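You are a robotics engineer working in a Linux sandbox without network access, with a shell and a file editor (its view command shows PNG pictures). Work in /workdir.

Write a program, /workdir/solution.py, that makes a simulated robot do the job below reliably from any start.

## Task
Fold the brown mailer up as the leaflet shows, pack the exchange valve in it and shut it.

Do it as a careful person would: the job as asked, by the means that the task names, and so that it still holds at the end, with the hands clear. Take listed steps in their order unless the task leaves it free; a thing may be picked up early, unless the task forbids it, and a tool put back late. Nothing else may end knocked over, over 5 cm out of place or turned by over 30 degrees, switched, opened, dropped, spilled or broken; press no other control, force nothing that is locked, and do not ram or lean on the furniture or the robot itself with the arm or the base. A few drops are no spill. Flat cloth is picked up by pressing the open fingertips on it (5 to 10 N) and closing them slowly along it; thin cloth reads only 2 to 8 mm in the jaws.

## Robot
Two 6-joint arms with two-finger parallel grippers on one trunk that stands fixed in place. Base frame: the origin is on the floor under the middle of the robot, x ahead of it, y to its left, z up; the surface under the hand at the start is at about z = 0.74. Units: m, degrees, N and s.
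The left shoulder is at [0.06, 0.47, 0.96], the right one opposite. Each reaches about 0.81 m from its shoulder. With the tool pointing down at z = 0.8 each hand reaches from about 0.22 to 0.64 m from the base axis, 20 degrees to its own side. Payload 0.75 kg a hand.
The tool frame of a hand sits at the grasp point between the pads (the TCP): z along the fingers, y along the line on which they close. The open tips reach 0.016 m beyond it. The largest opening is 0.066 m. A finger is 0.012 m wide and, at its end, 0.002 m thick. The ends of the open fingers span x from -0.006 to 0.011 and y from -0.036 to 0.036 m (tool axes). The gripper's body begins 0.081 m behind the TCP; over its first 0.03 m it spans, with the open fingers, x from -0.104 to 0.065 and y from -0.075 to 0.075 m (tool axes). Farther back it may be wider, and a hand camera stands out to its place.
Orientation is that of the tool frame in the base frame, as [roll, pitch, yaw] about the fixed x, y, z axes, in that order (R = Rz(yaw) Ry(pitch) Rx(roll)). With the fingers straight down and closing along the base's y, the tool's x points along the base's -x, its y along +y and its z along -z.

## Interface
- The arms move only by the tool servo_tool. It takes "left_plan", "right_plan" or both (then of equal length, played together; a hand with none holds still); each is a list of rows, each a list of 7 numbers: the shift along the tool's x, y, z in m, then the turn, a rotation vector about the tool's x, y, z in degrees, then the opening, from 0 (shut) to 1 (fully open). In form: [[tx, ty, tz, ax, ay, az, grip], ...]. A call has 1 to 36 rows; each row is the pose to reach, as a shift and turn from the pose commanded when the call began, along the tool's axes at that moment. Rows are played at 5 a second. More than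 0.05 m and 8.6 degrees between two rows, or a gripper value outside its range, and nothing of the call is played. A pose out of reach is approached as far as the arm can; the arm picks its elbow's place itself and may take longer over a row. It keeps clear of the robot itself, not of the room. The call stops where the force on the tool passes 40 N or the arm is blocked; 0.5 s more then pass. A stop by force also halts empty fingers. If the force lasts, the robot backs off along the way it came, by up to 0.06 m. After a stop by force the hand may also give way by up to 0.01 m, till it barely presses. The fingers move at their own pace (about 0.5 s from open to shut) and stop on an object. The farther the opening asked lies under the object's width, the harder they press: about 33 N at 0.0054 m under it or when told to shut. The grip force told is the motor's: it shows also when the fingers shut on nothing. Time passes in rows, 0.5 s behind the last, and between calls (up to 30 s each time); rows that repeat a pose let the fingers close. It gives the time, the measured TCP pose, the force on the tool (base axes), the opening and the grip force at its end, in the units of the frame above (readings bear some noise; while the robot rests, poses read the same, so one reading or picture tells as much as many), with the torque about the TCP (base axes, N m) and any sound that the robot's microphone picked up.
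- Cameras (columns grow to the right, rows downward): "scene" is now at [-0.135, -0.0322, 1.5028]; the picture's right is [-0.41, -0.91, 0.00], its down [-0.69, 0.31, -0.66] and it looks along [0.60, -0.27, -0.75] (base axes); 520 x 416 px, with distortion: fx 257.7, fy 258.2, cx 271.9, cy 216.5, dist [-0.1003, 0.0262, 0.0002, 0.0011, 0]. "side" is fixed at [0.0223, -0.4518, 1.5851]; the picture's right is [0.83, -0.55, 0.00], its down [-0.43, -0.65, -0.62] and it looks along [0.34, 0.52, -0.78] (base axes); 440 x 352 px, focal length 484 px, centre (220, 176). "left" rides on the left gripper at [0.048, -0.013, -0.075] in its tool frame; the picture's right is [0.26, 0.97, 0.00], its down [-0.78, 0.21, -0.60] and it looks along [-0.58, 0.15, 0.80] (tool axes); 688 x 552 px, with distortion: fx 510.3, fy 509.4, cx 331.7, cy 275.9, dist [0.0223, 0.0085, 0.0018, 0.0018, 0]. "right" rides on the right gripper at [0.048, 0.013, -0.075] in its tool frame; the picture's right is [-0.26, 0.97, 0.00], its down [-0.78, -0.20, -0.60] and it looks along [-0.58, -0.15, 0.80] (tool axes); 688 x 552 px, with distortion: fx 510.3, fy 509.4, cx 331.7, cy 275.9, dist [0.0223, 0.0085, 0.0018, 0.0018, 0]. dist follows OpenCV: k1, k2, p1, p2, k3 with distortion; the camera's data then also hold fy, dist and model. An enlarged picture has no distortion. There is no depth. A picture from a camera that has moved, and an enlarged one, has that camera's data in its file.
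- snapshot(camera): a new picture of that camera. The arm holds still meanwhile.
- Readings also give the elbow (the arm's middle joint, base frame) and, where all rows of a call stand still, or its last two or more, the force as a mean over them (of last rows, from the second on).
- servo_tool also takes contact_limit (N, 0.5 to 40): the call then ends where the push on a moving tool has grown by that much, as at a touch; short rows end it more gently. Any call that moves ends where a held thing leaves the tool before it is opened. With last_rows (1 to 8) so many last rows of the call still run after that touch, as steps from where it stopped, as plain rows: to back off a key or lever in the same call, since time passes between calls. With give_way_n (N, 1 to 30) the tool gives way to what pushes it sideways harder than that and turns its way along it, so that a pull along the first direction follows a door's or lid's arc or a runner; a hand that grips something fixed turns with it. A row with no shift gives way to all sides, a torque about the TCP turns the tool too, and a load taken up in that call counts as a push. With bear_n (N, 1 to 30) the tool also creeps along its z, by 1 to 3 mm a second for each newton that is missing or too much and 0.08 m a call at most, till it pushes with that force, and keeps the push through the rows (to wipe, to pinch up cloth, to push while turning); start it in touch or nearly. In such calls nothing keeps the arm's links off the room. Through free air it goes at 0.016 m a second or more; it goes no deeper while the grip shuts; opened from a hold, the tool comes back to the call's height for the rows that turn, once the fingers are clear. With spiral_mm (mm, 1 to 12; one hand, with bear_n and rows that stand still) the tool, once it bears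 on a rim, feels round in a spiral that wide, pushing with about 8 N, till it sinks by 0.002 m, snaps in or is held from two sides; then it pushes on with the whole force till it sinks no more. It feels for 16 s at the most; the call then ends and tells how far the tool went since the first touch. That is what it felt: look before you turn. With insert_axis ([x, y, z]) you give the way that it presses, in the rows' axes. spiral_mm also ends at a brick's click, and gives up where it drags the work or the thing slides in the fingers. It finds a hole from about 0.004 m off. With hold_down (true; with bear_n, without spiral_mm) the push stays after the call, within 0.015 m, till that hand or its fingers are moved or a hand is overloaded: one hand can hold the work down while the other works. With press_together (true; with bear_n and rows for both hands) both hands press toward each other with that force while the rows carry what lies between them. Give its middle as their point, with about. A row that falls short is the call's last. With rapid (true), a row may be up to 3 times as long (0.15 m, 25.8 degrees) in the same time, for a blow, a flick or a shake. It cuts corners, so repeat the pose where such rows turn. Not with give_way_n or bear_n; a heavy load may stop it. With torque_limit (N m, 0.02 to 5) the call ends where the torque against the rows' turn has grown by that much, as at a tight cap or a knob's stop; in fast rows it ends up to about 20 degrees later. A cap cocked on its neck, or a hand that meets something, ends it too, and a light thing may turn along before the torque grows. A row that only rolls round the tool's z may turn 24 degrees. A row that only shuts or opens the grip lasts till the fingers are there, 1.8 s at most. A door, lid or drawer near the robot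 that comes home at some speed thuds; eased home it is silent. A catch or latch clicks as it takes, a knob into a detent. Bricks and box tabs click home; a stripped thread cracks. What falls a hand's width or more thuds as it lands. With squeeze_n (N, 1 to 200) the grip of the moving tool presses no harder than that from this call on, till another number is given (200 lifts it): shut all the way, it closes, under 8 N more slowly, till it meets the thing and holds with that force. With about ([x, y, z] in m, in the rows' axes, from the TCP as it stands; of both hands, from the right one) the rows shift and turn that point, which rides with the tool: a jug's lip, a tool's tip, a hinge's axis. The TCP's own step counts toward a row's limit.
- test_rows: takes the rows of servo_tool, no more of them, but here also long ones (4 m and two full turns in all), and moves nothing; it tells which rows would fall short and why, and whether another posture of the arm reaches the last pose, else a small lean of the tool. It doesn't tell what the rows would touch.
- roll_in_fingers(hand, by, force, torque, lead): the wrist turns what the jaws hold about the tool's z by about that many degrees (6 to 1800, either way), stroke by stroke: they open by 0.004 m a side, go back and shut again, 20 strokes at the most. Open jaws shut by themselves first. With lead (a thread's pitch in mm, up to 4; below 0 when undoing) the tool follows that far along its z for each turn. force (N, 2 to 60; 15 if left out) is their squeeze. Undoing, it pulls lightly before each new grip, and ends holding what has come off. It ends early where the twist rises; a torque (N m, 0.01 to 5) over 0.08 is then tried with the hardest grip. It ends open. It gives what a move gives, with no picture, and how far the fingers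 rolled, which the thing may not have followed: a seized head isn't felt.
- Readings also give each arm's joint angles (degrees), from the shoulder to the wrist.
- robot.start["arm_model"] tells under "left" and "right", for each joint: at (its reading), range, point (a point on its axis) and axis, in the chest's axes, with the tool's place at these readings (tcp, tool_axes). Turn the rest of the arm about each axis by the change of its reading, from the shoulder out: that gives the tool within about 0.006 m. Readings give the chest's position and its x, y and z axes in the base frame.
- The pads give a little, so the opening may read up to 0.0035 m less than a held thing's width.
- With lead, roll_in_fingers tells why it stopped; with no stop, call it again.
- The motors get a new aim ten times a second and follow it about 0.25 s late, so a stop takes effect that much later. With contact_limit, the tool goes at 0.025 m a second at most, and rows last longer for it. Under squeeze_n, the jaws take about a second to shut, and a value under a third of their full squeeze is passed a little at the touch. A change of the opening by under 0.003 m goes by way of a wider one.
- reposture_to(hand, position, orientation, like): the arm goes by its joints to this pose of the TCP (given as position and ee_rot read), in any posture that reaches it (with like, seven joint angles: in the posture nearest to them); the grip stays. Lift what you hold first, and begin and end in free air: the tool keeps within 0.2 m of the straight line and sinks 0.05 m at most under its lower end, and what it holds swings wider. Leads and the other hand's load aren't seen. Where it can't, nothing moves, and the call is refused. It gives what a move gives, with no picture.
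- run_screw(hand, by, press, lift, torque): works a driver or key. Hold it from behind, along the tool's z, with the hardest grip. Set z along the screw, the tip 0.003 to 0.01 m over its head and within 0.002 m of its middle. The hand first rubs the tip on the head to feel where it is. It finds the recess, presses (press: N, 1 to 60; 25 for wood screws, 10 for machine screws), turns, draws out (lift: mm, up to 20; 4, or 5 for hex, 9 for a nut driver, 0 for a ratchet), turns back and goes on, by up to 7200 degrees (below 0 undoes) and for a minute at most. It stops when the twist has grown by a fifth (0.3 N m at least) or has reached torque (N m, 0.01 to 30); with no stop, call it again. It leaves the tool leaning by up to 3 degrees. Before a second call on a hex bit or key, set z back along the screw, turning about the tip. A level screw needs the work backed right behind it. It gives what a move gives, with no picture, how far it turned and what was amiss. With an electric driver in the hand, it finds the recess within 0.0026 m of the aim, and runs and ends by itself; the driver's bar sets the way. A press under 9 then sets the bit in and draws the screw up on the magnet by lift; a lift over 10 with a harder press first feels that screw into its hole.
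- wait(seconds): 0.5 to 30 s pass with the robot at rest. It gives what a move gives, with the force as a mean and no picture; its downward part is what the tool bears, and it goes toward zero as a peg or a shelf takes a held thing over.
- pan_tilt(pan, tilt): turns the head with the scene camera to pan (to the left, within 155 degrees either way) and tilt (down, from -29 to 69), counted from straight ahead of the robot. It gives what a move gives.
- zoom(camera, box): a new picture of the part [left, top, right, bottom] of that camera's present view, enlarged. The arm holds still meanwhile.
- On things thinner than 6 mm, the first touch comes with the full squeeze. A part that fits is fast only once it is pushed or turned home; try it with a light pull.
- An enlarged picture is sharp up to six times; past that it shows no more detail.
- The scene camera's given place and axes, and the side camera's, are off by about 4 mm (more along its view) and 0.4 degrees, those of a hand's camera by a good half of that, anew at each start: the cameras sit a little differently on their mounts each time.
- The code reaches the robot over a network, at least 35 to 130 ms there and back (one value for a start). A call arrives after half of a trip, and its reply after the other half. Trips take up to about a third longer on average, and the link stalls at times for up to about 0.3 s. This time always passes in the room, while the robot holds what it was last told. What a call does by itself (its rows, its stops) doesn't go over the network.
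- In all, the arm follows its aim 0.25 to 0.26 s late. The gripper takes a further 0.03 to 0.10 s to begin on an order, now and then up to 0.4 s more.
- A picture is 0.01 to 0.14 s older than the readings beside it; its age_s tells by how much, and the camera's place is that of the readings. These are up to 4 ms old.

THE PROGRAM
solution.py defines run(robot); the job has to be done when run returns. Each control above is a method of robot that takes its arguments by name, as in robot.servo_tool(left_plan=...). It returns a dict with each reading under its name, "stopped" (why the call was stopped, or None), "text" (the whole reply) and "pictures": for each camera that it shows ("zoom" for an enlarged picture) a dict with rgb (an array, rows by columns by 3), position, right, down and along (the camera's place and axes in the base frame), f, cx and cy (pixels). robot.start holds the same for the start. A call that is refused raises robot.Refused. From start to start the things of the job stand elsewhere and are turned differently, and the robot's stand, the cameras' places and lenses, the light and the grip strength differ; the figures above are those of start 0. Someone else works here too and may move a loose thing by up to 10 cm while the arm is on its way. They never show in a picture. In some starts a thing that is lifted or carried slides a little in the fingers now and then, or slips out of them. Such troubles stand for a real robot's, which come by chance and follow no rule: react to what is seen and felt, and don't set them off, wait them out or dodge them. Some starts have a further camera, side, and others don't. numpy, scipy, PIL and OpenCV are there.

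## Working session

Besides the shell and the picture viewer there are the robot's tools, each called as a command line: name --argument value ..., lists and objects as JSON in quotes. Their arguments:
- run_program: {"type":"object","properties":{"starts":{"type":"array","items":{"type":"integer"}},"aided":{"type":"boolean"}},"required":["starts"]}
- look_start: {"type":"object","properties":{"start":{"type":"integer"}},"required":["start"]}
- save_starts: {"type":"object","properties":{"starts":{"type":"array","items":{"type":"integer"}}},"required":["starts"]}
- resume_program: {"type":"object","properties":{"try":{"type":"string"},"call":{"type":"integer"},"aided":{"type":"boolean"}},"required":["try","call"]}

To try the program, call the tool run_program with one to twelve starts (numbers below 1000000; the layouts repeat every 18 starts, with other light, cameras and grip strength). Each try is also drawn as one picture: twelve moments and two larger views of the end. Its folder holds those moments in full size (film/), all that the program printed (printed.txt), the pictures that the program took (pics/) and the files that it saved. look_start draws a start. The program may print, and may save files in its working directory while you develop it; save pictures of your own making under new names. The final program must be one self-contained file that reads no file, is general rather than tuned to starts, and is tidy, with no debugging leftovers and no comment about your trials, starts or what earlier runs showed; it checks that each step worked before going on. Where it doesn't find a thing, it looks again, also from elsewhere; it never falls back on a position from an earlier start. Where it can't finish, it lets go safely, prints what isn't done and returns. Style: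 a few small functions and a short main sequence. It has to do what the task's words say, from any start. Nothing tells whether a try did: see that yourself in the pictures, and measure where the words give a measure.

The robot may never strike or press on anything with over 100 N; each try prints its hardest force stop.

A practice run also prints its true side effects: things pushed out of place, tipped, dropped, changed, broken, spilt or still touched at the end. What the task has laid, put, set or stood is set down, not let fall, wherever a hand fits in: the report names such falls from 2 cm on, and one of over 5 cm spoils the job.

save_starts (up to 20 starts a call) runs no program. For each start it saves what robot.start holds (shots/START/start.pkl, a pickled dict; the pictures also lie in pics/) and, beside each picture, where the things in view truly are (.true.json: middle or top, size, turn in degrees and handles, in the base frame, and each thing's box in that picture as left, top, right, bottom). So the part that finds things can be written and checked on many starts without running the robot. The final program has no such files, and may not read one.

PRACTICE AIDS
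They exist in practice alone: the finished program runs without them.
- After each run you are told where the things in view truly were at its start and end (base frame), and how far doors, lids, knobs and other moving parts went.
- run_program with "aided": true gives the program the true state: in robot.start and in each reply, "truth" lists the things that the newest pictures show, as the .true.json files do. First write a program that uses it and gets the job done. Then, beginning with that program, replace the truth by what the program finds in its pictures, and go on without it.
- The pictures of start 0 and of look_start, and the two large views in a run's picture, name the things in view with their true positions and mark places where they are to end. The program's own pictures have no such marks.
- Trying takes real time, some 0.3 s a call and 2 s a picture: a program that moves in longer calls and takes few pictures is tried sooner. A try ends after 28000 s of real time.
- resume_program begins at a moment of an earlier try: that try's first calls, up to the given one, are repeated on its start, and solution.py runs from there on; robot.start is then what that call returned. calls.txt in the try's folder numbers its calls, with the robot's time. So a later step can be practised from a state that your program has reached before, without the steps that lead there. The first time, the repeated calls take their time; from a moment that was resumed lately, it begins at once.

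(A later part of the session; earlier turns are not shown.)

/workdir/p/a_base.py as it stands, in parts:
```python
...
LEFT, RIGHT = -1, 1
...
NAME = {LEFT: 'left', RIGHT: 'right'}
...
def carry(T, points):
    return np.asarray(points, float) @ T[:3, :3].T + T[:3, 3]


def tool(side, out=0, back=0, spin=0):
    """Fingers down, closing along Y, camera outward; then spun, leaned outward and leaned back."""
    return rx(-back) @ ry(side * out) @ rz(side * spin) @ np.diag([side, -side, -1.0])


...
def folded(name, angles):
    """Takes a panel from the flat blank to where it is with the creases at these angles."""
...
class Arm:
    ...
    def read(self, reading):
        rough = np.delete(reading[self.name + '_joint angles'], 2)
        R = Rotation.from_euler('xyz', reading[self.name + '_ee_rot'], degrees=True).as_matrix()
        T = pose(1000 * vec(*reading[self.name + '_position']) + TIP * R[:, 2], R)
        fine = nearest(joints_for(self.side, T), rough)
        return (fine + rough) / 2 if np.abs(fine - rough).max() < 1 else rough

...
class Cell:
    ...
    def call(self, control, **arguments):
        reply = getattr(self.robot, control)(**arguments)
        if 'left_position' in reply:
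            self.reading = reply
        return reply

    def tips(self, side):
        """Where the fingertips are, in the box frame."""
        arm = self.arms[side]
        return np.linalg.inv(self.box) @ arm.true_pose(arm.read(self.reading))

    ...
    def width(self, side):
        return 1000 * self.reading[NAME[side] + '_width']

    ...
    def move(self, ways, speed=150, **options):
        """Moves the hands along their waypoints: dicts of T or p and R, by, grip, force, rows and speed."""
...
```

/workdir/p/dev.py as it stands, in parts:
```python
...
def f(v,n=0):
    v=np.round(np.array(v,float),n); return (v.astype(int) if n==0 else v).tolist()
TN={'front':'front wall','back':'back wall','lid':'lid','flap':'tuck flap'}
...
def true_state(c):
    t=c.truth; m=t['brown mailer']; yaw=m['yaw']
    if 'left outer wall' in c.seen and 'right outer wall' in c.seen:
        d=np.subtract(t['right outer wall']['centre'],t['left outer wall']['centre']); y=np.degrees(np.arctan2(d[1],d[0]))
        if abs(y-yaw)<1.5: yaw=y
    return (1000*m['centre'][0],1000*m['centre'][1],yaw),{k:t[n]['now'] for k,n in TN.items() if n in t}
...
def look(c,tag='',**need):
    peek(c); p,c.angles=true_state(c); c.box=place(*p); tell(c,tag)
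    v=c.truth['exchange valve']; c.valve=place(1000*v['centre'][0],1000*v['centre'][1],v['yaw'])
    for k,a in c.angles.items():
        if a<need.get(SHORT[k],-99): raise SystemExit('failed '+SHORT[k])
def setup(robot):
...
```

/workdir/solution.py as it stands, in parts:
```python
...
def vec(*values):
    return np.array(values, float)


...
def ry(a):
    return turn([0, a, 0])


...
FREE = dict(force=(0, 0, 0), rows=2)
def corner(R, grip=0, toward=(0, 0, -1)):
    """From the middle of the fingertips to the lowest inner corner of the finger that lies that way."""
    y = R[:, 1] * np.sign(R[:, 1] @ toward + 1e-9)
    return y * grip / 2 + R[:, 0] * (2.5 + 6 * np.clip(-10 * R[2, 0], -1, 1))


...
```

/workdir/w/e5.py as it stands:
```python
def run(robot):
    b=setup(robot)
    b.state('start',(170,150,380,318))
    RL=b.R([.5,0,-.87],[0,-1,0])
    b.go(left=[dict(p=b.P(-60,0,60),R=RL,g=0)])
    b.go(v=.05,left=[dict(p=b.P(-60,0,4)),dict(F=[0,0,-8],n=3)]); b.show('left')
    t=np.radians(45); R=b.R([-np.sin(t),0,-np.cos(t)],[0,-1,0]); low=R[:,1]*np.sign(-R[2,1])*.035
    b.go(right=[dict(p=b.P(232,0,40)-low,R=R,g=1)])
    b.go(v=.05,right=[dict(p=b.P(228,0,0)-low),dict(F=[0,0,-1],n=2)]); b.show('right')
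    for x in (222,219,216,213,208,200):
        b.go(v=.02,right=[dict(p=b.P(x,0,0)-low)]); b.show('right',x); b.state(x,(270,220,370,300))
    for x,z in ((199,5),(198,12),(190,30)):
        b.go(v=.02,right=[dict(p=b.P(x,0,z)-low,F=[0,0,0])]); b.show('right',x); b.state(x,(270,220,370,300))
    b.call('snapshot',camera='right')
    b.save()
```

```bash
cd /workdir && cat w/z.py && python w/z.py 49 -3 -2 -1 && cat runs/049_start4/printed.txt && cat runs/048_start4/printed.txt && ls runs/049_start4 runs/049_start4/pics && cat p/e5.py
```

```text
# z.py run [idx...] : contact sheet of zoom pictures of a run (negative idx from the end)
import sys,glob,cv2,numpy as np
d=glob.glob('/workdir/runs/%03d_*'%int(sys.argv[1]))[0]; F=sorted(glob.glob(d+'/pics/*.png')); F=[x for x in F if '/000_' not in x]
print(len(F),'pics'); F=[F[int(i)] for i in sys.argv[2:]] or F[-6:]
n=len(F); cols=1 if n==1 else 2 if n<=4 else 3; w=min(800,1290//cols); h=w*4//5
S=np.zeros((h*((n+cols-1)//cols),w*cols,3),np.uint8)
for i,x in enumerate(F):
    im=cv2.resize(cv2.imread(x),(w,h),interpolation=cv2.INTER_AREA); cv2.putText(im,x.split('/')[-1][:-4],(4,14),0,.5,(0,0,255),1); S[i//cols*h:i//cols*h+h,i%cols*w:i%cols*w+w]=im
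cv2.imwrite('/workdir/w/a.png',S)
4 pics
125 resumed box [436.0, 9.0, -96.6] front=85 back=83 Lfe~90 Lbe~90 Lo=90 Lt=70 Li=109 Lw=2 Rfe=92 Rbe=79
Traceback (most recent call last):
  File "solution.py", line 642, in run
    c.move({RIGHT:[dict(by=vec(0,0,50)),dict(p=(50,-12,90),R=tool(RIGHT,0)),dict(p=(60,-12,65))]})
    ~~~~~~^^^^^^^^^^^^^^^^^^^^^^^^^^^^^^^^^^^^^^^^^^^^^^^^^^^^^^^^^^^^^^^^^^^^^^^^^^^^^^^^^^^^^^^^
  File "solution.py", line 290, in move
    stopped = self.call('servo_tool', **plans, **options)['stopped']
              ~~~~~~~~~^^^^^^^^^^^^^^^^^^^^^^^^^^^^^^^^^^
  File "solution.py", line 315, in call_
    r=_call(self,control,**a); self.n=getattr(self,'n',0)+1
  File "solution.py", line 227, in call
    reply = getattr(self.robot, control)(**arguments)
Refused: row 1 steps farther than a row can; nothing moved
115 resumed box [435.0, 9.0, -96.3] front=85 back=83 Lfe=90 Lbe=90 Lo=90 Lt=69 Li=109 Lw=2 Rfe=92 Rbe=79
116 above box [435.0, 9.0, -96.3] front=85 back=83 Lfe=90 Lbe=90 Lo=90 Lt=69 Li=109 Lw=2 Rfe=92 Rbe=79 |l err[-1, 1, -1] F[0, 1, 2] w0.0
117 touch box [435.0, 9.0, -96.3] front=85 back=83 Lfe=90 Lbe=90 Lo=90 Lt=69 Li=109 Lw=2 Rfe=92 Rbe=79 |l err[-1, 1, 0] F[0, -4, 3] w0.0
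118 press10 box [435.0, 9.0, -96.4] front=85 back=83 Lfe=90 Lbe=90 Lo=90 Lt=70 Li=109 Lw=2 Rfe=92 Rbe=79 |l err[0, 1, 0] F[-3, -4, 13] w0.0
119 press18 box [436.0, 9.0, -96.4] front=85 back=83 Lfe=90 Lbe=90 Lo=90 Lt=70 Li=109 Lw=2 Rfe=92 Rbe=79 |l err[-1, 1, 0] F[-2, -3, 22] w0.0
120 press25 box [436.0, 9.0, -96.6] front=85 back=83 Lfe=90 Lbe=90 Lo=90 Lt=70 Li=109 Lw=2 Rfe=92 Rbe=79 |l err[-1, 1, 0] F[-3, -7, 29] w0.0
121 press32 box [436.0, 9.0, -96.6] front=85 back=83 Lfe=90 Lbe=90 Lo=90 Lt=70 Li=109 Lw=2 Rfe=92 Rbe=79 |l err[-1, 1, 0] F[-2, -4, 36] w0.0
122 wait box [436.0, 9.0, -96.6] front=85 back=83 Lfe=90 Lbe=90 Lo=90 Lt=70 Li=108 Lw=2 Rfe=92 Rbe=79 |l err[-1, 2, 0] F[-3, -5, 36] w0.0
124 side box [436.0, 9.0, -96.6] front=85 back=83 Lfe=90 Lbe=90 Lo=90 Lt=70 Li=109 Lw~2 Rfe=92 Rbe=79
runs/049_start4:
calls.txt
film
film.png
pics
printed.txt
solution.py
states.pkl

runs/049_start4/pics:
170_zoom.json
170_zoom.png
171_zoom.json
171_zoom.png
173_right.json
173_right.png
174_zoom.json
174_zoom.png
def run(robot):
    c=setup(robot); s=LEFT
    c.move({RIGHT:[FREE,dict(by=vec(0,0,70)),dict(p=(-30,-12,75),R=tool(RIGHT,20),grip=66),dict(p=(-30,-12,40))]})
    close_up(c,RIGHT,(-90,31,4),50)
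    c.move({RIGHT:[dict(by=vec(0,0,50)),dict(p=(50,-12,90),R=tool(RIGHT,0)),dict(p=(60,-12,65))]})
    close_up(c,RIGHT,(92,31,3),60)
    c.move({RIGHT:[dict(by=vec(0,0,30)),dict(p=(200,0,90)),dict(p=(210,0,20))]})
    close_up(c,RIGHT,(220,31,3),80)
```

View /workdir/w/a.png

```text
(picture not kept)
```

```bash
cd /workdir && ls runs/046_start4/pics runs/045_start4/pics runs/047_start4/pics && cat runs/046_start4/printed.txt runs/045_start4/printed.txt runs/047_start4/printed.txt && tail -12 runs/046_start4/solution.py | cut -c1-220 && python w/z.py 46 -1
```

```text
runs/045_start4/pics:
166_zoom.json
166_zoom.png

runs/046_start4/pics:
173_zoom.json
173_zoom.png
175_right.json
175_right.png
176_zoom.json
176_zoom.png

runs/047_start4/pics:
147_zoom.json
147_zoom.png
127 resumed box [433.0, 11.0, -95.6] front=86 back=89 Lfe=90 Lbe~90 Lo=90 Lt=70 Li=110 Lw=2 Rfe~92 Rbe=78 Rw=5
121 resumed box [439.0, 11.0, -95.6] front=86 back=90 Lfe~90 Lbe~90 Lo=90 Lt=70 Li=110 Lw=2 Rfe=92 Rbe=79 Rw=5
122 sq12 box [437.0, 7.0, -94.8] front=86 back=89 Lfe~90 Lbe~90 Lo=90 Lt=69 Li=111 Lw=2 Rfe=92 Rbe=78 Rw=5 |l err[1, 0, -4] F[0, 3, 6] w9.9
123 upright box [434.0, 9.0, -95.3] front=86 back=89 Lfe~90 Lbe~90 Lo=90 Lt=68 Li=112 Lw=2 Rfe=92 Rbe=78 Rw=5 |l err[0, -2, -4] F[5, 4, 6] w8.7
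124 down box [433.0, 11.0, -95.6] front=86 back=89 Lfe~90 Lbe~90 Lo=90 Lt=70 Li=110 Lw=2 Rfe=92 Rbe=78 Rw=5 |l err[-2, -4, -11] F[4, 2, 19] w9.1
125 sq7 box [433.0, 11.0, -95.4] front=86 back=89 Lfe~90 Lbe~90 Lo=90 Lt=71 Li=109 Lw=2 Rfe=92 Rbe=78 Rw=5 |l err[-2, -4, -11] F[1, -1, 18] w8.9
126 free box [433.0, 11.0, -95.6] front=86 back=89 Lfe~90 Lbe~90 Lo=90 Lt=70 Li=110 Lw=2 Rfe=92 Rbe=78 Rw=5 |l err[-3, -4, -11] F[0, 1, -1] w8.8
127 open box [434.0, 14.0, -95.9] front=86 back=88 Lfe~90 Lbe~90 Lo=90 Lt=62 Li=111 Lw=2 Rfe=92 Rbe=78 Rw=5 |l err[-3, -3, -11] F[3, 2, 0] w15.9
106 resumed box [435.0, 8.0, -96.4] front=86 back=80 Lfe=90 Lbe=90 Lo=90 Lt=12 Li=20 Lw=2 Rfe=92 Rbe=79
107 arc box [435.0, 8.0, -96.4] front=86 back=82 Lfe=90 Lbe=95 Lo=90 Lt=75 Li=34 Lw=2 Rfe=92 Rbe=79 |l err[1, 1, 1] F[-1, -4, 13] w0.0
108 bar box [435.0, 8.0, -96.4] front=86 back=83 Lfe=97 Lbe=96 Lo=91 Lt=80 Li=29 Lw=2 Rfe=92 Rbe=79 |l err[1, 1, 0] F[-4, -3, 24] w0.0
109 bar box [435.0, 9.0, -96.4] front=86 back=84 Lfe=98 Lbe=96 Lo=91 Lt=89 Li=21 Lw=2 Rfe=92 Rbe=79 |l err[1, 1, -1] F[-4, -2, 23] w0.0
110 off box [435.0, 9.0, -96.4] front=86 back=83 Lfe=85 Lbe=82 Lo=52 Lt=50 Li=14 Lw=2 Rfe=92 Rbe=79 |l err[0, 1, 1] F[1, 4, -2] w0.0
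111 up box [435.0, 9.0, -96.4] front=85 back=81 Lfe=88 Lbe=87 Lo=78 Lt=74 Li=20 Lw=2 Rfe=92 Rbe=79 |l err[0, -2, -1] F[-1, -3, 1] w64.2
112 pinch box [435.0, 9.0, -96.3] front=85 back=83 Lfe=89 Lbe=89 Lo=89 Lt=76 Li=95 Lw=2 Rfe=92 Rbe=79 |l err[2, 2, 3] F[1, -2, 7] w13.5 |r err[1, 3, -1] F[6, -3, 25] w0.0
113 pinch box [435.0, 9.0, -96.3] front=85 back=83 Lfe=90 Lbe=90 Lo=90 Lt=70 Li=109 Lw=2 Rfe=92 Rbe=79 |l err[0, 2, 3] F[1, -2, 7] w9.4
114 open box [435.0, 9.0, -96.3] front=85 back=83 Lfe=90 Lbe=90 Lo=90 Lt=69 Li=109 Lw=2 Rfe=92 Rbe=79 |l err[-3, 0, -2] F[0, -1, 0] w22.3
    here, there = np.linalg.inv(c.box) @ c.valve, np.linalg.inv(c.box) @ place(580, -275, -90)
    c.jump(RIGHT, c.box @ over_valve(here, 130))
    c.move({RIGHT: [dict(grip=JAWS), dict(T=over_valve(here, 12), speed=100), dict(rows=2), dict(grip=0), dict(rows=3)]}); tell(c,'grip',[RIGHT])
    c.move({RIGHT: [dict(T=over_valve(here, 28), force=(0, 0, 3), speed=50), dict(T=over_valve(there, 28)),
                    dict(T=over_valve(there, 12), force=(0, 0, 0), speed=30), dict(rows=2)]}); tell(c,'set',[RIGHT])
    c.move({RIGHT: [dict(grip=JAWS, rows=4), dict(by=vec(0, 0, 130))]})
    c.jump(RIGHT, c.box @ pose(rest_place(RIGHT), tool(RIGHT, 25)))
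def run(robot):
    c=setup(robot); s=LEFT
    c.move({RIGHT:[dict(p=(175,-20,135)),dict(p=(15,-20,90),R=tool(RIGHT,20),grip=66),dict(p=(15,-20,45))]})
    close_up(c,RIGHT,(-90,31,8),60)
RESUME= b'gASV1xkAAAAAAAB9lChK/////32UKIwEc2lkZZRK/////4wEbmFtZZSMBGxlZnSUjAZvZmZzZXSUjBZudW1weS5fY29yZS5tdWx0aWFycmF5lIwMX3JlY29uc3RydWN0lJOUjAVudW1weZSMB25kYXJyYXmUk5RLAIWUQwFilIeUUpQoSwFLBoWUaAmMBWR0eXBllJOUjAJmOJSJiI
3 pics
```

View /workdir/w/a.png

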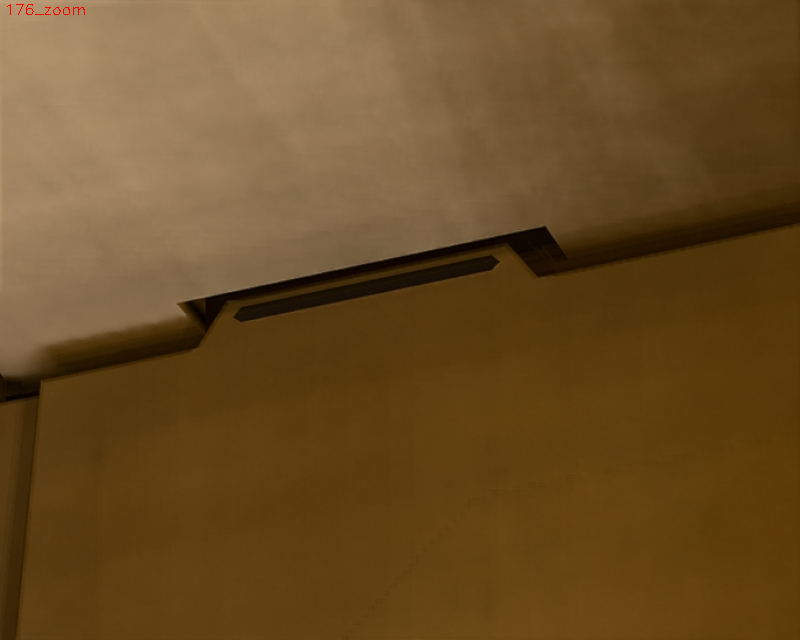

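```bash
cd /workdir && python - <<'E'
import re
s=open('p/dev.py').read()
s+='''
def fine(c,s,tag=''):
    a=true_state(c)[1]; T=folded(('inner',s),a); p=carry(T,(s*222.3,0,1.5))
    print('   %d %s o%.1f t%.1f i%.1f sum%.1f tab x%.2f z%.2f w%.1f gf%.0f tips%s F%s %s'%(c.n,tag,a['outer',s],a['top',s],a['inner',s],a['outer',s]+a['top',s]+a['inner',s],s*p[0],p[2],c.width(s),c.reading[NAME[s]+'_finger_force'],f(c.tips(s)[:3,3],1),f(c.box[:3,:3].T@c.reading[NAME[s]+'_force']),'' if TN['inner',s] in c.seen else 'UNSEEN'))
'''
open('p/dev.py','w').write(s)
E
cat > p/e5.py <<'E'
def run(robot):
    c=setup(robot); s=LEFT
    print(c.truth['left inner wall']); fine(c,s,'start')
    c.move({s:[dict(grip=17,force=(0,0,0),rows=4)]}); fine(c,s,'open')
    R=tool(s,0,12,90)
    c.move({s:[dict(p=(s*95,-25,11),R=R,speed=40)]}); fine(c,s,'low')
    c.move({s:[dict(grip=0,rows=4),dict(rows=4)]}); fine(c,s,'pinch')
    c.call('wait',seconds=4); fine(c,s,'wait')
    c.move({s:[dict(force=(0,0,-20),rows=4),dict(rows=4)]}); fine(c,s,'down')
    c.call('wait',seconds=4); fine(c,s,'wait')
    c.move({s:[dict(force=(0,0,0),rows=3),dict(grip=20,rows=4),dict(rows=3)]}); fine(c,s,'open')
    look(c,'end')
E
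./mk p/e5.py 47 113 && python w/dry.py p/e5.py 47 113 | tail -5
```

```text
{'name': 'brown mailer left inner wall', 'centre': [0.445, 0.1, 0.773], 'handles': [[0.445, 0.099, 0.753]], 'moves': 'turns', 'axis': [0.99, -0.11, 0.0], 'pivot': [0.445, 0.101, 0.802], 'now': 108.6, 'shut_open': [90.0, 0.0]}Traceback (most recent call last):
  File "/workdir/w/dry.py", line 45, in <module>
    try: run(Rob())
         ~~~^^^^^^^
  File "<string>", line 574, in run
NameError: name 'fine' is not defined
```

resume_program --try "047_start4" --call 113 --aided true

```text
start 4: the program ran to its end; ended at 370 s after 9 calls; force stops 0; side effects: mailer is still touched; picture: runs/050_start4/film.png
truly, at the start (base frame, m): brown mailer middle [0.32, 0.021, 0.741], turned -83.0 degrees; exchange valve middle [0.491, -0.175, 0.763], turned 6.0 degrees; brown mailer inside top [0.324, 0.021, 0.743], turned -83.0 degrees; brown mailer right wall top middle [0.339, -0.138, 0.741], turned to 0.0 degrees (shut 90.0, open 0.0); brown mailer right inner wall middle [0.342, -0.17, 0.741], turned to 0.0 degrees (shut 90.0, open 0.0); brown mailer right outer wall middle [0.335, -0.106, 0.741], turned to -0.0 degrees (shut 90.0, open 0.0); brown mailer right front ear middle [0.248, -0.109, 0.741], turned to -0.0 degrees (shut 90.0, open 0.0); brown mailer left outer wall middle [0.306, 0.148, 0.741], turned to -0.0 degrees (shut 90.0, open 0.0); brown mailer left back ear middle [0.393, 0.151, 0.741], turned to 0.0 degrees (shut 90.0, open 0.0); brown mailer left wall top middle [0.302, 0.18, 0.741], turned to 0.0 degrees (shut 90.0, open 0.0); brown mailer right back ear middle [0.42, -0.09, 0.741], turned to 0.0 degrees (shut 90.0, open 0.0); brown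 mailer left inner wall middle [0.299, 0.211, 0.741], turned to 0.0 degrees (shut 90.0, open 0.0); brown mailer left front ear middle [0.221, 0.131, 0.741], turned to -0.0 degrees (shut 90.0, open 0.0); brown mailer back wall middle [0.408, 0.031, 0.741], turned to -0.0 degrees (shut 90.0, open 0.0); brown mailer front wall middle [0.233, 0.011, 0.741], turned to 0.0 degrees (shut 90.0, open 0.0); brown mailer left lid wing middle [0.483, 0.148, 0.741], turned to 0.0 degrees (shut 90.0, open 0.0)
truly, at the end (base frame, m): brown mailer middle [0.436, 0.009, 0.741], turned -96.0 degrees; exchange valve middle [0.578, -0.278, 0.763], turned -91.0 degrees; brown mailer inside top [0.44, 0.009, 0.743], turned -96.0 degrees; brown mailer left front ear middle [0.411, 0.108, 0.771], turned to 89.5 degrees (shut 90.0, open 0.0); brown mailer left outer wall middle [0.447, 0.107, 0.771], turned to 89.8 degrees (shut 90.0, open 0.0); brown mailer left inner wall middle [0.446, 0.1, 0.773], turned to 107.2 degrees (shut 90.0, open 0.0); brown mailer left wall top middle [0.446, 0.104, 0.801], turned to 71.7 degrees (shut 90.0, open 0.0); brown mailer front wall middle [0.375, 0.016, 0.77], turned to 85.1 degrees (shut 90.0, open 0.0); brown mailer left back ear middle [0.482, 0.1, 0.772], turned to 89.5 degrees (shut 90.0, open 0.0); brown mailer right front ear middle [0.39, -0.08, 0.771], turned to 92.4 degrees (shut 90.0, open 0.0); brown mailer right back ear middle [0.461, -0.094, 0.772], turned to 78.6 degrees (shut 90.0, open 0.0); brown mailer back wall middle [0.498, 0.002, 0.77], turned to 83.1 degrees (shut 90.0, open 0.0); brown mailer right outer wall middle [0.421, -0.117, 0.742], turned to 0.1 degrees (shut 90.0, open 0.0); brown mailer left lid wing middle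 [0.518, 0.109, 0.858], turned to 2.3 degrees (shut 90.0, open 0.0); brown mailer right wall top middle [0.418, -0.149, 0.742], turned to 0.4 degrees (shut 90.0, open 0.0); brown mailer lid middle [0.507, 0.001, 0.856], turned to 1.1 degrees (shut 90.0, open 0.0)
truly, parts that move: brown mailer right wall top turns from 90 (shut) to 0 (open) degrees: 0 at the start, 0 to 0.5 on the way, 0.4 at the end; brown mailer right inner wall turns from 90 (shut) to 0 (open) degrees: 0 at the start, 0 to 0 on the way, 0 at the end; brown mailer right outer wall turns from 90 (shut) to 0 (open) degrees: -0 at the start, -0 to 0.1 on the way, 0.1 at the end; brown mailer right front ear turns from 90 (shut) to 0 (open) degrees: -0 at the start, -0 to 92.5 on the way, 92.4 at the end; brown mailer left outer wall turns from 90 (shut) to 0 (open) degrees: -0 at the start, -0 to 90.9 on the way, 89.8 at the end; brown mailer left back ear turns from 90 (shut) to 0 (open) degrees: 0 at the start, 0 to 96.3 on the way, 89.5 at the end; brown mailer left wall top turns from 90 (shut) to 0 (open) degrees: 0 at the start, 0 to 88.8 on the way, 71.7 at the end; brown mailer right back ear turns from 90 (shut) to 0 (open) degrees: 0 at the start, 0 to 78.7 on the way, 78.6 at the end
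114 resumed box [435.0, 9.0, -96.3] front=85 back=83 Lfe=90 Lbe=90 Lo=90 Lt=70 Li=109 Lw=2 Rfe=92 Rbe=79
{'name': 'brown mailer left inner wall', 'centre': [0.445, 0.1, 0.773], 'handles': [[0.445, 0.099, 0.753]], 'moves': 'turns', 'axis': [0.99, -0.11, 0.0], 'pivot': [0.445, 0.101, 0.802], 'now': 108.6, 'shut_open': [90.0, 0.0]}
   114 start o89.8 t69.7 i108.6 sum268.1 tab x90.35 z2.64 w9.3 gf26 tips[-94.9, -36.4, 29.2] F[0, -2, 8] 
   115 open o89.8 t69.5 i109.0 sum268.3 tab x90.57 z2.66 w17.2 gf0 tips[-96.6, -36.2, 26.4] F[1, 1, 1] 
   116 low o89.8 t69.5 i109.0 sum268.3 tab x90.57 z2.66 w17.2 gf0 tips[-95.7, -26.6, 10.6] F[-3, -5, 1] 
   117 pinch o90.0 t70.4 i109.7 sum270.1 tab x92.19 z2.51 w8.2 gf29 tips[-95.5, -25.9, 10.5] F[-4, -5, 2] 
   118 wait o90.0 t70.4 i109.7 sum270.1 tab x92.19 z2.51 w8.2 gf29 tips[-95.6, -25.9, 10.3] F[-3, -5, 3] 
   119 down o90.0 t70.8 i109.3 sum270.1 tab x92.17 z2.47 w8.2 gf29 tips[-96.2, -25.8, 10.3] F[-3, -3, 23] 
   120 wait o90.0 t71.5 i108.6 sum270.1 tab x92.14 z2.39 w8.2 gf29 tips[-96.2, -25.4, 10.4] F[-3, -3, 24] 
   121 open o89.8 t71.7 i107.2 sum268.7 tab x90.90 z2.41 w19.6 gf0 tips[-95.2, -25.6, 10.3] F[-2, -3, 0] 
122 end box [436.0, 9.0, -96.6] front=85 back=83 Lfe=90 Lbe=90 Lo=90 Lt=72 Li=107 Lw=2 Rfe=92 Rbe=79
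```

```bash
cd /workdir && sed -n '/^def run/,$p' runs/048_start4/solution.py | cut -c1-200; cat w/dry.py | head -50
cat > p/e5.py <<'E'
def run(robot):
    c=setup(robot); s=LEFT
    fine(c,s,'start')
    R=tool(s,50,0,90)@np.eye(3)
    R=ry(s*45)@tool(s,0,0,90)
    p=vec(s*91,-25,63.5)-corner(R,0,(-s,0,0))
    c.move({s:[dict(by=vec(0,0,70),speed=80),dict(p=p+(0,0,20),R=R,grip=0),dict(p=p,speed=30)]}); fine(c,s,'touch')
    for F in (8,16,24,32):
        c.move({s:[dict(force=(0,0,-F),rows=2),dict(rows=4)]}); fine(c,s,'press%d'%F)
    c.call('wait',seconds=4); fine(c,s,'wait')
    c.move({s:[FREE,dict(by=vec(s*20,0,40))]}); fine(c,s,'off')
    look(c,'end')
E
./mk p/e5.py 50 121
```

```text
def run(robot):
    c=setup(robot); s=LEFT
    R=ry(s*55)@tool(s,0,0,90)
    c.move({s:[dict(grip=35,rows=2),dict(by=vec(0,0,60)),dict(p=(s*85,-10,75),R=R,grip=0)]}); tell(c,'above',[s])
    c.move({s:[dict(p=(s*85,-10,62),speed=30)]}); tell(c,'touch',[s])
    for F in (10,18,25,32):
        c.move({s:[dict(force=(0,0,-F),rows=3),dict(rows=8)]}); tell(c,'press%d'%F,[s])
    c.call('wait',seconds=6); tell(c,'wait',[s])
    let_go(c,s); look(c,'side')
RESUME= b'gASVyhkAAAAAAAB9lChK/////32UKIwEc2lkZZRK/////4wEbmFtZZSMBGxlZnSUjAZvZmZzZXSUjBZudW1weS5fY29yZS5tdWx0aWFycmF5lIwMX3JlY29uc3RydWN0lJOUjAVudW1weZSMB25kYXJyYXmUk5RLAIWUQwFilIeUUpQoSwFLBoWUaAmMBW
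# dry run: joints, slab, table, hand-hand
import sys,pickle,inspect; sys.path.insert(0,'/workdir/w')
import clear
import glob
src=''.join(open(f).read() for f in ['/workdir/p/a_base.py','/workdir/p/c_steps.py']+sys.argv[1:2]); exec(src)
st=pickle.load(open('/workdir/shots/4/start.pkl','rb')); LOG={}
class Rob:
    start=st
    def __getattr__(s,n): return lambda **k:{'stopped':None}
Cell.tips=Cell.aim
_o=Arm.order
def order(a):
    fn=[f.function for f in inspect.stack(0) if f.filename=='<string>']; step=fn[fn.index('run')-1]; c=C
    L=LOG.setdefault((step,a.side,'F' if a.q[4]<0 else 'N'),dict(q=[],step=0,slab=999,tab=999,hh=999)); L['q'].append(a.q)
    if 'jump' not in fn: L['step']=max(L['step'],abs(a.q-getattr(a,'prev',a.q)).max())
    a.prev=a.q
    G=lambda b:{k:carry(b.true_pose(b.q),v[::7]) for k,v in clear.gripper(b.side,b.grip).items()}
    g=G(a); W=np.vstack(list(g.values())); d=np.hypot(np.maximum(W[:,0]-176,0),np.maximum(W[:,2]-835,0)).min()
    if d<L['slab']: L['slab']=d; L['sw']=np.round(c.aim(a.side)[:3,3]).astype(int).tolist()
    Pb=carry(np.linalg.inv(c.box),W)
    for n in ('lid','flap',('wing',1),('wing',-1)):
        if c.angles.get('back',0)>50:
            d=clear.pdist(Pb,n,{'back':88})
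            if d<L.get('lid',99): L['lid']=d; L['lw']=np.round(c.aim(a.side)[:3,3]).astype(int).tolist()
    L['tab']=min(L['tab'],min(v[:,2].min() for k,v in g.items() if k not in('tip','fing'))-740)
    o=G(c.arms[-a.side]); O=np.vstack(list(o.values())); d,i=cKDTree(W).query(O); j=d.argmin()
    if d[j]<L['hh']:
        nm=lambda g,i:np.concatenate([[k]*len(v) for k,v in g.items()])[i]
        L['hh']=d[j]; L['who']='%s-%s at %s'%(nm(g,i[j]),nm(o,j),np.round(c.aim(a.side)[:3,3]).astype(int).tolist())
    return _o(a)
Arm.order=order
def setup(r):
    global C; C=Cell(r); C.box=place(320,20,-85); C.valve=place(491,-175,6)
    if sys.argv[2:]:
        arms,rest=pickle.loads(pickle.load(open(glob.glob('/workdir/runs/%03d_*'%int(sys.argv[2]))[0]+'/states.pkl','rb'))[int(sys.argv[3])])
        for s in SIDES: vars(C.arms[s]).update(arms[s])
        vars(C).update(rest)
        if 'truth' in rest:
            t=rest['truth']; m=t['brown mailer']; C.box=place(1000*m['centre'][0],1000*m['centre'][1],m['yaw'])
            C.angles={k:t[n]['now'] for k in PANELS for n in ['%s'%({'front':'front wall','back':'back wall','flap':'tuck flap'}.get(k,k) if isinstance(k,str) else NAME[k[1]]+' '+{'outer':'outer wall','top':'wall top','inner':'inner wall','wing':'lid wing'}.get(k[0],k[0]))] if n in t}
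    return C
def look(c,tag='',**k): c.angles.update({"lid":{"back":56},"front":{"front":88},"back":{"back":84}}.get(tag,{}))
trace=lambda c,w,*a,**k:c.move(w)
tell=peek=lambda *a:None
try: run(Rob())
except Trouble as e: print('TROUBLE',e,[np.round(a.q) for a in C.arms.values()])
for k,L in LOG.items():
    q=np.array(L['q']); print(*k,'q1max %d'%q[:,1].max(),'q3 %d..%d q4 %d..%d q5 %d..%d'%tuple(np.c_[q.min(0),q.max(0)][3:].ravel()),'q2max %d step %d slab %d table %d hands %d'%(q[:,2].max(),L['step'],L['slab'],L['tab'],L['hh']),L['who'] if L['hh']<30 else '','SLAB %s'%L['sw'] if L['slab']<20 else '','LID %d %s'%(L['lid'],L['lw']) if L.get('lid',99)<12 else '')
```

resume_program --try "050_start4" --call 121 --aided true

```text
start 4: the program ran to its end; ended at 388 s after 9 calls; force stops 0; side effects: mailer is still touched; picture: runs/051_start4/film.png
truly, at the start (base frame, m): brown mailer middle [0.32, 0.021, 0.741], turned -83.0 degrees; exchange valve middle [0.491, -0.175, 0.763], turned 6.0 degrees; brown mailer inside top [0.324, 0.021, 0.743], turned -83.0 degrees; brown mailer right wall top middle [0.339, -0.138, 0.741], turned to 0.0 degrees (shut 90.0, open 0.0); brown mailer right inner wall middle [0.342, -0.17, 0.741], turned to 0.0 degrees (shut 90.0, open 0.0); brown mailer right outer wall middle [0.335, -0.106, 0.741], turned to -0.0 degrees (shut 90.0, open 0.0); brown mailer right front ear middle [0.248, -0.109, 0.741], turned to -0.0 degrees (shut 90.0, open 0.0); brown mailer left outer wall middle [0.306, 0.148, 0.741], turned to -0.0 degrees (shut 90.0, open 0.0); brown mailer left back ear middle [0.393, 0.151, 0.741], turned to 0.0 degrees (shut 90.0, open 0.0); brown mailer left wall top middle [0.302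, 0.18, 0.741], turned to 0.0 degrees (shut 90.0, open 0.0); brown mailer right back ear middle [0.42, -0.09, 0.741], turned to 0.0 degrees (shut 90.0, open 0.0); brown mailer left inner wall middle [0.299, 0.211, 0.741], turned to 0.0 degrees (shut 90.0, open 0.0); brown mailer left front ear middle [0.221, 0.131, 0.741], turned to -0.0 degrees (shut 90.0, open 0.0); brown mailer back wall middle [0.408, 0.031, 0.741], turned to -0.0 degrees (shut 90.0, open 0.0); brown mailer front wall middle [0.233, 0.011, 0.741], turned to 0.0 degrees (shut 90.0, open 0.0); brown mailer left lid wing middle [0.483, 0.148, 0.741], turned to 0.0 degrees (shut 90.0, open 0.0)
truly, at the end (base frame, m): brown mailer middle [0.436, 0.01, 0.741], turned -96.0 degrees; exchange valve middle [0.578, -0.278, 0.763], turned -91.0 degrees; brown mailer inside top [0.44, 0.009, 0.743], turned -96.0 degrees; brown mailer front wall middle [0.375, 0.017, 0.77], turned to 85.3 degrees (shut 90.0, open 0.0); brown mailer right front ear middle [0.39, -0.079, 0.771], turned to 92.4 degrees (shut 90.0, open 0.0); brown mailer left wall top middle [0.446, 0.105, 0.799], turned to 93.5 degrees (shut 90.0, open 0.0); brown mailer left outer wall middle [0.447, 0.108, 0.771], turned to 89.5 degrees (shut 90.0, open 0.0); brown mailer left lid wing middle [0.514, 0.11, 0.858], turned to 2.3 degrees (shut 90.0, open 0.0); brown mailer left inner wall middle [0.446, 0.101, 0.771], turned to 85.8 degrees (shut 90.0, open 0.0); brown mailer back wall middle [0.497, 0.003, 0.771], turned to 85.3 degrees (shut 90.0, open 0.0); brown mailer right back ear middle [0.46, -0.094, 0.771], turned to 78.6 degrees (shut 90.0, open 0.0); brown mailer right outer wall middle [0.422, -0.117, 0.742], turned to 0.1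 degrees (shut 90.0, open 0.0); brown mailer right wall top middle [0.418, -0.149, 0.742], turned to 0.4 degrees (shut 90.0, open 0.0); brown mailer lid middle [0.503, 0.002, 0.857], turned to 1.1 degrees (shut 90.0, open 0.0); brown mailer right lid wing middle [0.491, -0.105, 0.858], turned to 0.1 degrees (shut 90.0, open 0.0); brown mailer right inner wall middle [0.415, -0.181, 0.742], turned to -0.0 degrees (shut 90.0, open 0.0)
truly, parts that move: brown mailer right wall top turns from 90 (shut) to 0 (open) degrees: 0 at the start, 0 to 0.4 on the way, 0.4 at the end; brown mailer right inner wall turns from 90 (shut) to 0 (open) degrees: 0 at the start, 0 to 0 on the way, -0 at the end; brown mailer right outer wall turns from 90 (shut) to 0 (open) degrees: -0 at the start, -0 to 0.1 on the way, 0.1 at the end; brown mailer right front ear turns from 90 (shut) to 0 (open) degrees: -0 at the start, -0 to 92.4 on the way, 92.4 at the end; brown mailer left outer wall turns from 90 (shut) to 0 (open) degrees: -0 at the start, -0 to 90 on the way, 89.5 at the end; brown mailer left back ear turns from 90 (shut) to 0 (open) degrees: 0 at the start, 0 to 0 on the way, 0 at the end; brown mailer left wall top turns from 90 (shut) to 0 (open) degrees: 0 at the start, 0 to 94.6 on the way, 93.5 at the end; brown mailer right back ear turns from 90 (shut) to 0 (open) degrees: 0 at the start, 0 to 78.6 on the way, 78.6 at the end
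122 resumed box [436.0, 9.0, -96.6] front=85 back=83 Lfe~90 Lbe~90 Lo=90 Lt=72 Li=107 Lw=2 Rfe=92 Rbe=79
   122 start o89.8 t71.7 i107.2 sum268.7 tab x90.90 z2.41 w19.5 gf0 tips[-95.0, -27.1, 10.3] F[-4, -5, 1] 
   123 touch o89.8 t71.7 i107.2 sum268.7 tab x90.90 z2.41 w0.0 gf23 tips[-91.4, -26.9, 63.9] F[0, 0, 1] 
   124 press8 o89.5 t79.9 i99.3 sum268.7 tab x90.97 z1.53 w0.0 gf22 tips[-91.3, -26.8, 62.2] F[3, 1, 9] 
   [heard: click, click]
   125 press16 o89.5 t82.5 i96.8 sum268.8 tab x91.03 z1.23 w0.0 gf23 tips[-91.2, -26.7, 62.2] F[1, 1, 19] 
   126 press24 o89.5 t87.2 i92.5 sum269.2 tab x91.39 z0.68 w0.0 gf23 tips[-91.1, -27.0, 61.7] F[3, 2, 23] 
   127 press32 o89.5 t90.9 i89.6 sum270.0 tab x92.21 z0.25 w0.0 gf22 tips[-91.4, -27.0, 61.1] F[3, 1, 30] 
   128 wait o89.5 t94.6 i85.8 sum269.9 tab x92.12 z-0.17 w0.0 gf22 tips[-91.4, -26.9, 60.3] F[2, 1, 33] 
   129 off o89.5 t93.5 i85.8 sum268.8 tab x90.97 z-0.03 w0.0 gf22 tips[-110.6, -25.1, 104.4] F[2, 3, -1] 
130 end box [436.0, 10.0, -96.3] front=85 back=85 Lfe~90 Lbe~90 Lo=90 Lt=94 Li=86 Lw=2 Rfe=92 Rbe=79
```

```bash
cd /workdir
sed -i 's/^tell=peek=lambda/tell=peek=fine=close_up=lambda/' w/dry.py
cat > p/e5.py <<'E'
def run(robot):
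    c=setup(robot); s=LEFT
    fine(c,s,'start')
    R=tool(s,0,12,90)
    c.move({s:[dict(grip=17,force=(0,0,0),rows=3),dict(p=(s*95,-20,20),R=R,speed=60),dict(grip=0,rows=4),dict(rows=3)]}); fine(c,s,'pinch')
    c.move({s:[dict(rows=4)]},squeeze_n=14); fine(c,s,'sq14')
    for F in (15,25,30):
        c.move({s:[dict(force=(0,0,-F),rows=3),dict(rows=4)]}); fine(c,s,'down')
    c.call('wait',seconds=3); fine(c,s,'wait')
    c.move({s:[dict(force=(0,0,-20),rows=3),dict(rows=4)]},squeeze_n=8); fine(c,s,'sq8')
    c.call('wait',seconds=3); fine(c,s,'wait')
    c.move({s:[dict(force=(0,0,0),rows=3),dict(grip=20,rows=4),dict(rows=3)]},squeeze_n=200); fine(c,s,'open')
    look(c,'end')
E
./mk p/e5.py 47 113
```

```text
(no output)
```

resume_program --try "047_start4" --call 113 --aided true

```text
start 4: the program ran to its end; ended at 377 s after 11 calls; force stops 0; side effects: mailer is still touched; picture: runs/052_start4/film.png
truly, at the start (base frame, m): brown mailer middle [0.32, 0.021, 0.741], turned -83.0 degrees; exchange valve middle [0.491, -0.175, 0.763], turned 6.0 degrees; brown mailer inside top [0.324, 0.021, 0.743], turned -83.0 degrees; brown mailer right wall top middle [0.339, -0.138, 0.741], turned to 0.0 degrees (shut 90.0, open 0.0); brown mailer right inner wall middle [0.342, -0.17, 0.741], turned to 0.0 degrees (shut 90.0, open 0.0); brown mailer right outer wall middle [0.335, -0.106, 0.741], turned to -0.0 degrees (shut 90.0, open 0.0); brown mailer right front ear middle [0.248, -0.109, 0.741], turned to -0.0 degrees (shut 90.0, open 0.0); brown mailer left outer wall middle [0.306, 0.148, 0.741], turned to -0.0 degrees (shut 90.0, open 0.0); brown mailer left back ear middle [0.393, 0.151, 0.741], turned to 0.0 degrees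 (shut 90.0, open 0.0); brown mailer left wall top middle [0.302, 0.18, 0.741], turned to 0.0 degrees (shut 90.0, open 0.0); brown mailer right back ear middle [0.42, -0.09, 0.741], turned to 0.0 degrees (shut 90.0, open 0.0); brown mailer left inner wall middle [0.299, 0.211, 0.741], turned to 0.0 degrees (shut 90.0, open 0.0); brown mailer left front ear middle [0.221, 0.131, 0.741], turned to -0.0 degrees (shut 90.0, open 0.0); brown mailer back wall middle [0.408, 0.031, 0.741], turned to -0.0 degrees (shut 90.0, open 0.0); brown mailer front wall middle [0.233, 0.011, 0.741], turned to 0.0 degrees (shut 90.0, open 0.0); brown mailer left lid wing middle [0.483, 0.148, 0.741], turned to 0.0 degrees (shut 90.0, open 0.0)
truly, at the end (base frame, m): brown mailer middle [0.435, 0.01, 0.741], turned -96.0 degrees; exchange valve middle [0.578, -0.278, 0.763], turned -91.0 degrees; brown mailer inside top [0.439, 0.009, 0.743], turned -96.0 degrees; brown mailer left outer wall middle [0.446, 0.108, 0.771], turned to 89.6 degrees (shut 90.0, open 0.0); brown mailer left inner wall middle [0.445, 0.101, 0.772], turned to 100.4 degrees (shut 90.0, open 0.0); brown mailer left wall top middle [0.446, 0.105, 0.8], turned to 78.7 degrees (shut 90.0, open 0.0); brown mailer front wall middle [0.374, 0.017, 0.77], turned to 85.1 degrees (shut 90.0, open 0.0); brown mailer right front ear middle [0.39, -0.08, 0.771], turned to 92.4 degrees (shut 90.0, open 0.0); brown mailer right back ear middle [0.461, -0.094, 0.772], turned to 78.6 degrees (shut 90.0, open 0.0); brown mailer back wall middle [0.497, 0.003, 0.77], turned to 83.6 degrees (shut 90.0, open 0.0); brown mailer right outer wall middle [0.422, -0.117, 0.742], turned to 0.1 degrees (shut 90.0, open 0.0); brown mailer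 left lid wing middle [0.517, 0.11, 0.858], turned to 2.3 degrees (shut 90.0, open 0.0); brown mailer right wall top middle [0.418, -0.149, 0.742], turned to 0.4 degrees (shut 90.0, open 0.0); brown mailer lid middle [0.506, 0.002, 0.856], turned to 1.1 degrees (shut 90.0, open 0.0); brown mailer right lid wing middle [0.494, -0.106, 0.858], turned to 0.1 degrees (shut 90.0, open 0.0); brown mailer right inner wall middle [0.415, -0.181, 0.742], turned to -0.0 degrees (shut 90.0, open 0.0)
truly, parts that move: brown mailer right wall top turns from 90 (shut) to 0 (open) degrees: 0 at the start, 0 to 0.4 on the way, 0.4 at the end; brown mailer right inner wall turns from 90 (shut) to 0 (open) degrees: 0 at the start, 0 to 0 on the way, -0 at the end; brown mailer right outer wall turns from 90 (shut) to 0 (open) degrees: -0 at the start, -0 to 0.1 on the way, 0.1 at the end; brown mailer right front ear turns from 90 (shut) to 0 (open) degrees: -0 at the start, -0 to 92.4 on the way, 92.4 at the end; brown mailer left outer wall turns from 90 (shut) to 0 (open) degrees: -0 at the start, -0 to 90 on the way, 89.6 at the end; brown mailer left back ear turns from 90 (shut) to 0 (open) degrees: 0 at the start, 0 to 0 on the way, 0 at the end; brown mailer left wall top turns from 90 (shut) to 0 (open) degrees: 0 at the start, 0 to 79.9 on the way, 78.7 at the end; brown mailer right back ear turns from 90 (shut) to 0 (open) degrees: 0 at the start, 0 to 78.6 on the way, 78.6 at the end
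114 resumed box [435.0, 9.0, -96.3] front=85 back=83 Lfe~90 Lbe~90 Lo=90 Lt=70 Li=109 Lw=2 Rfe=92 Rbe=79
   114 start o89.8 t69.7 i108.6 sum268.1 tab x90.35 z2.64 w9.3 gf26 tips[-94.9, -36.4, 29.2] F[0, -2, 8] 
   115 pinch o90.0 t70.0 i110.0 sum270.0 tab x92.10 z2.56 w8.6 gf12 tips[-95.8, -19.4, 19.5] F[-1, -1, 3] 
   116 sq14 o90.0 t70.0 i110.0 sum270.0 tab x92.10 z2.56 w8.6 gf12 tips[-95.8, -19.4, 19.5] F[0, 0, 3] 
   117 down o90.0 t75.0 i105.3 sum270.3 tab x92.24 z2.01 w8.7 gf13 tips[-95.9, -19.1, 18.9] F[-1, -2, 17] 
   [heard: click, click]
   118 down o90.0 t79.9 i100.5 sum270.4 tab x92.22 z1.46 w8.8 gf14 tips[-96.1, -19.2, 12.1] F[3, 4, 19] 
   119 down o90.0 t79.9 i100.5 sum270.4 tab x92.22 z1.46 w8.8 gf14 tips[-96.5, -20.5, 6.5] F[5, 3, 18] 
   120 wait o90.0 t79.9 i100.5 sum270.4 tab x92.22 z1.46 w8.5 gf12 tips[-96.5, -20.4, 6.1] F[3, 1, 19] 
   121 sq8 o90.0 t79.9 i100.5 sum270.4 tab x92.22 z1.46 w8.5 gf13 tips[-96.6, -20.7, 5.9] F[2, 3, 10] 
   122 wait o90.0 t79.9 i100.5 sum270.4 tab x92.22 z1.46 w8.5 gf12 tips[-96.6, -20.8, 5.9] F[2, 1, 10] 
   123 open o89.6 t78.7 i100.4 sum268.7 tab x90.90 z1.65 w19.4 gf0 tips[-97.1, -22.0, 7.3] F[2, 3, -3] 
124 end box [435.0, 10.0, -96.1] front=85 back=84 Lfe~90 Lbe~90 Lo=90 Lt=79 Li=100 Lw=2 Rfe=92 Rbe=79
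```

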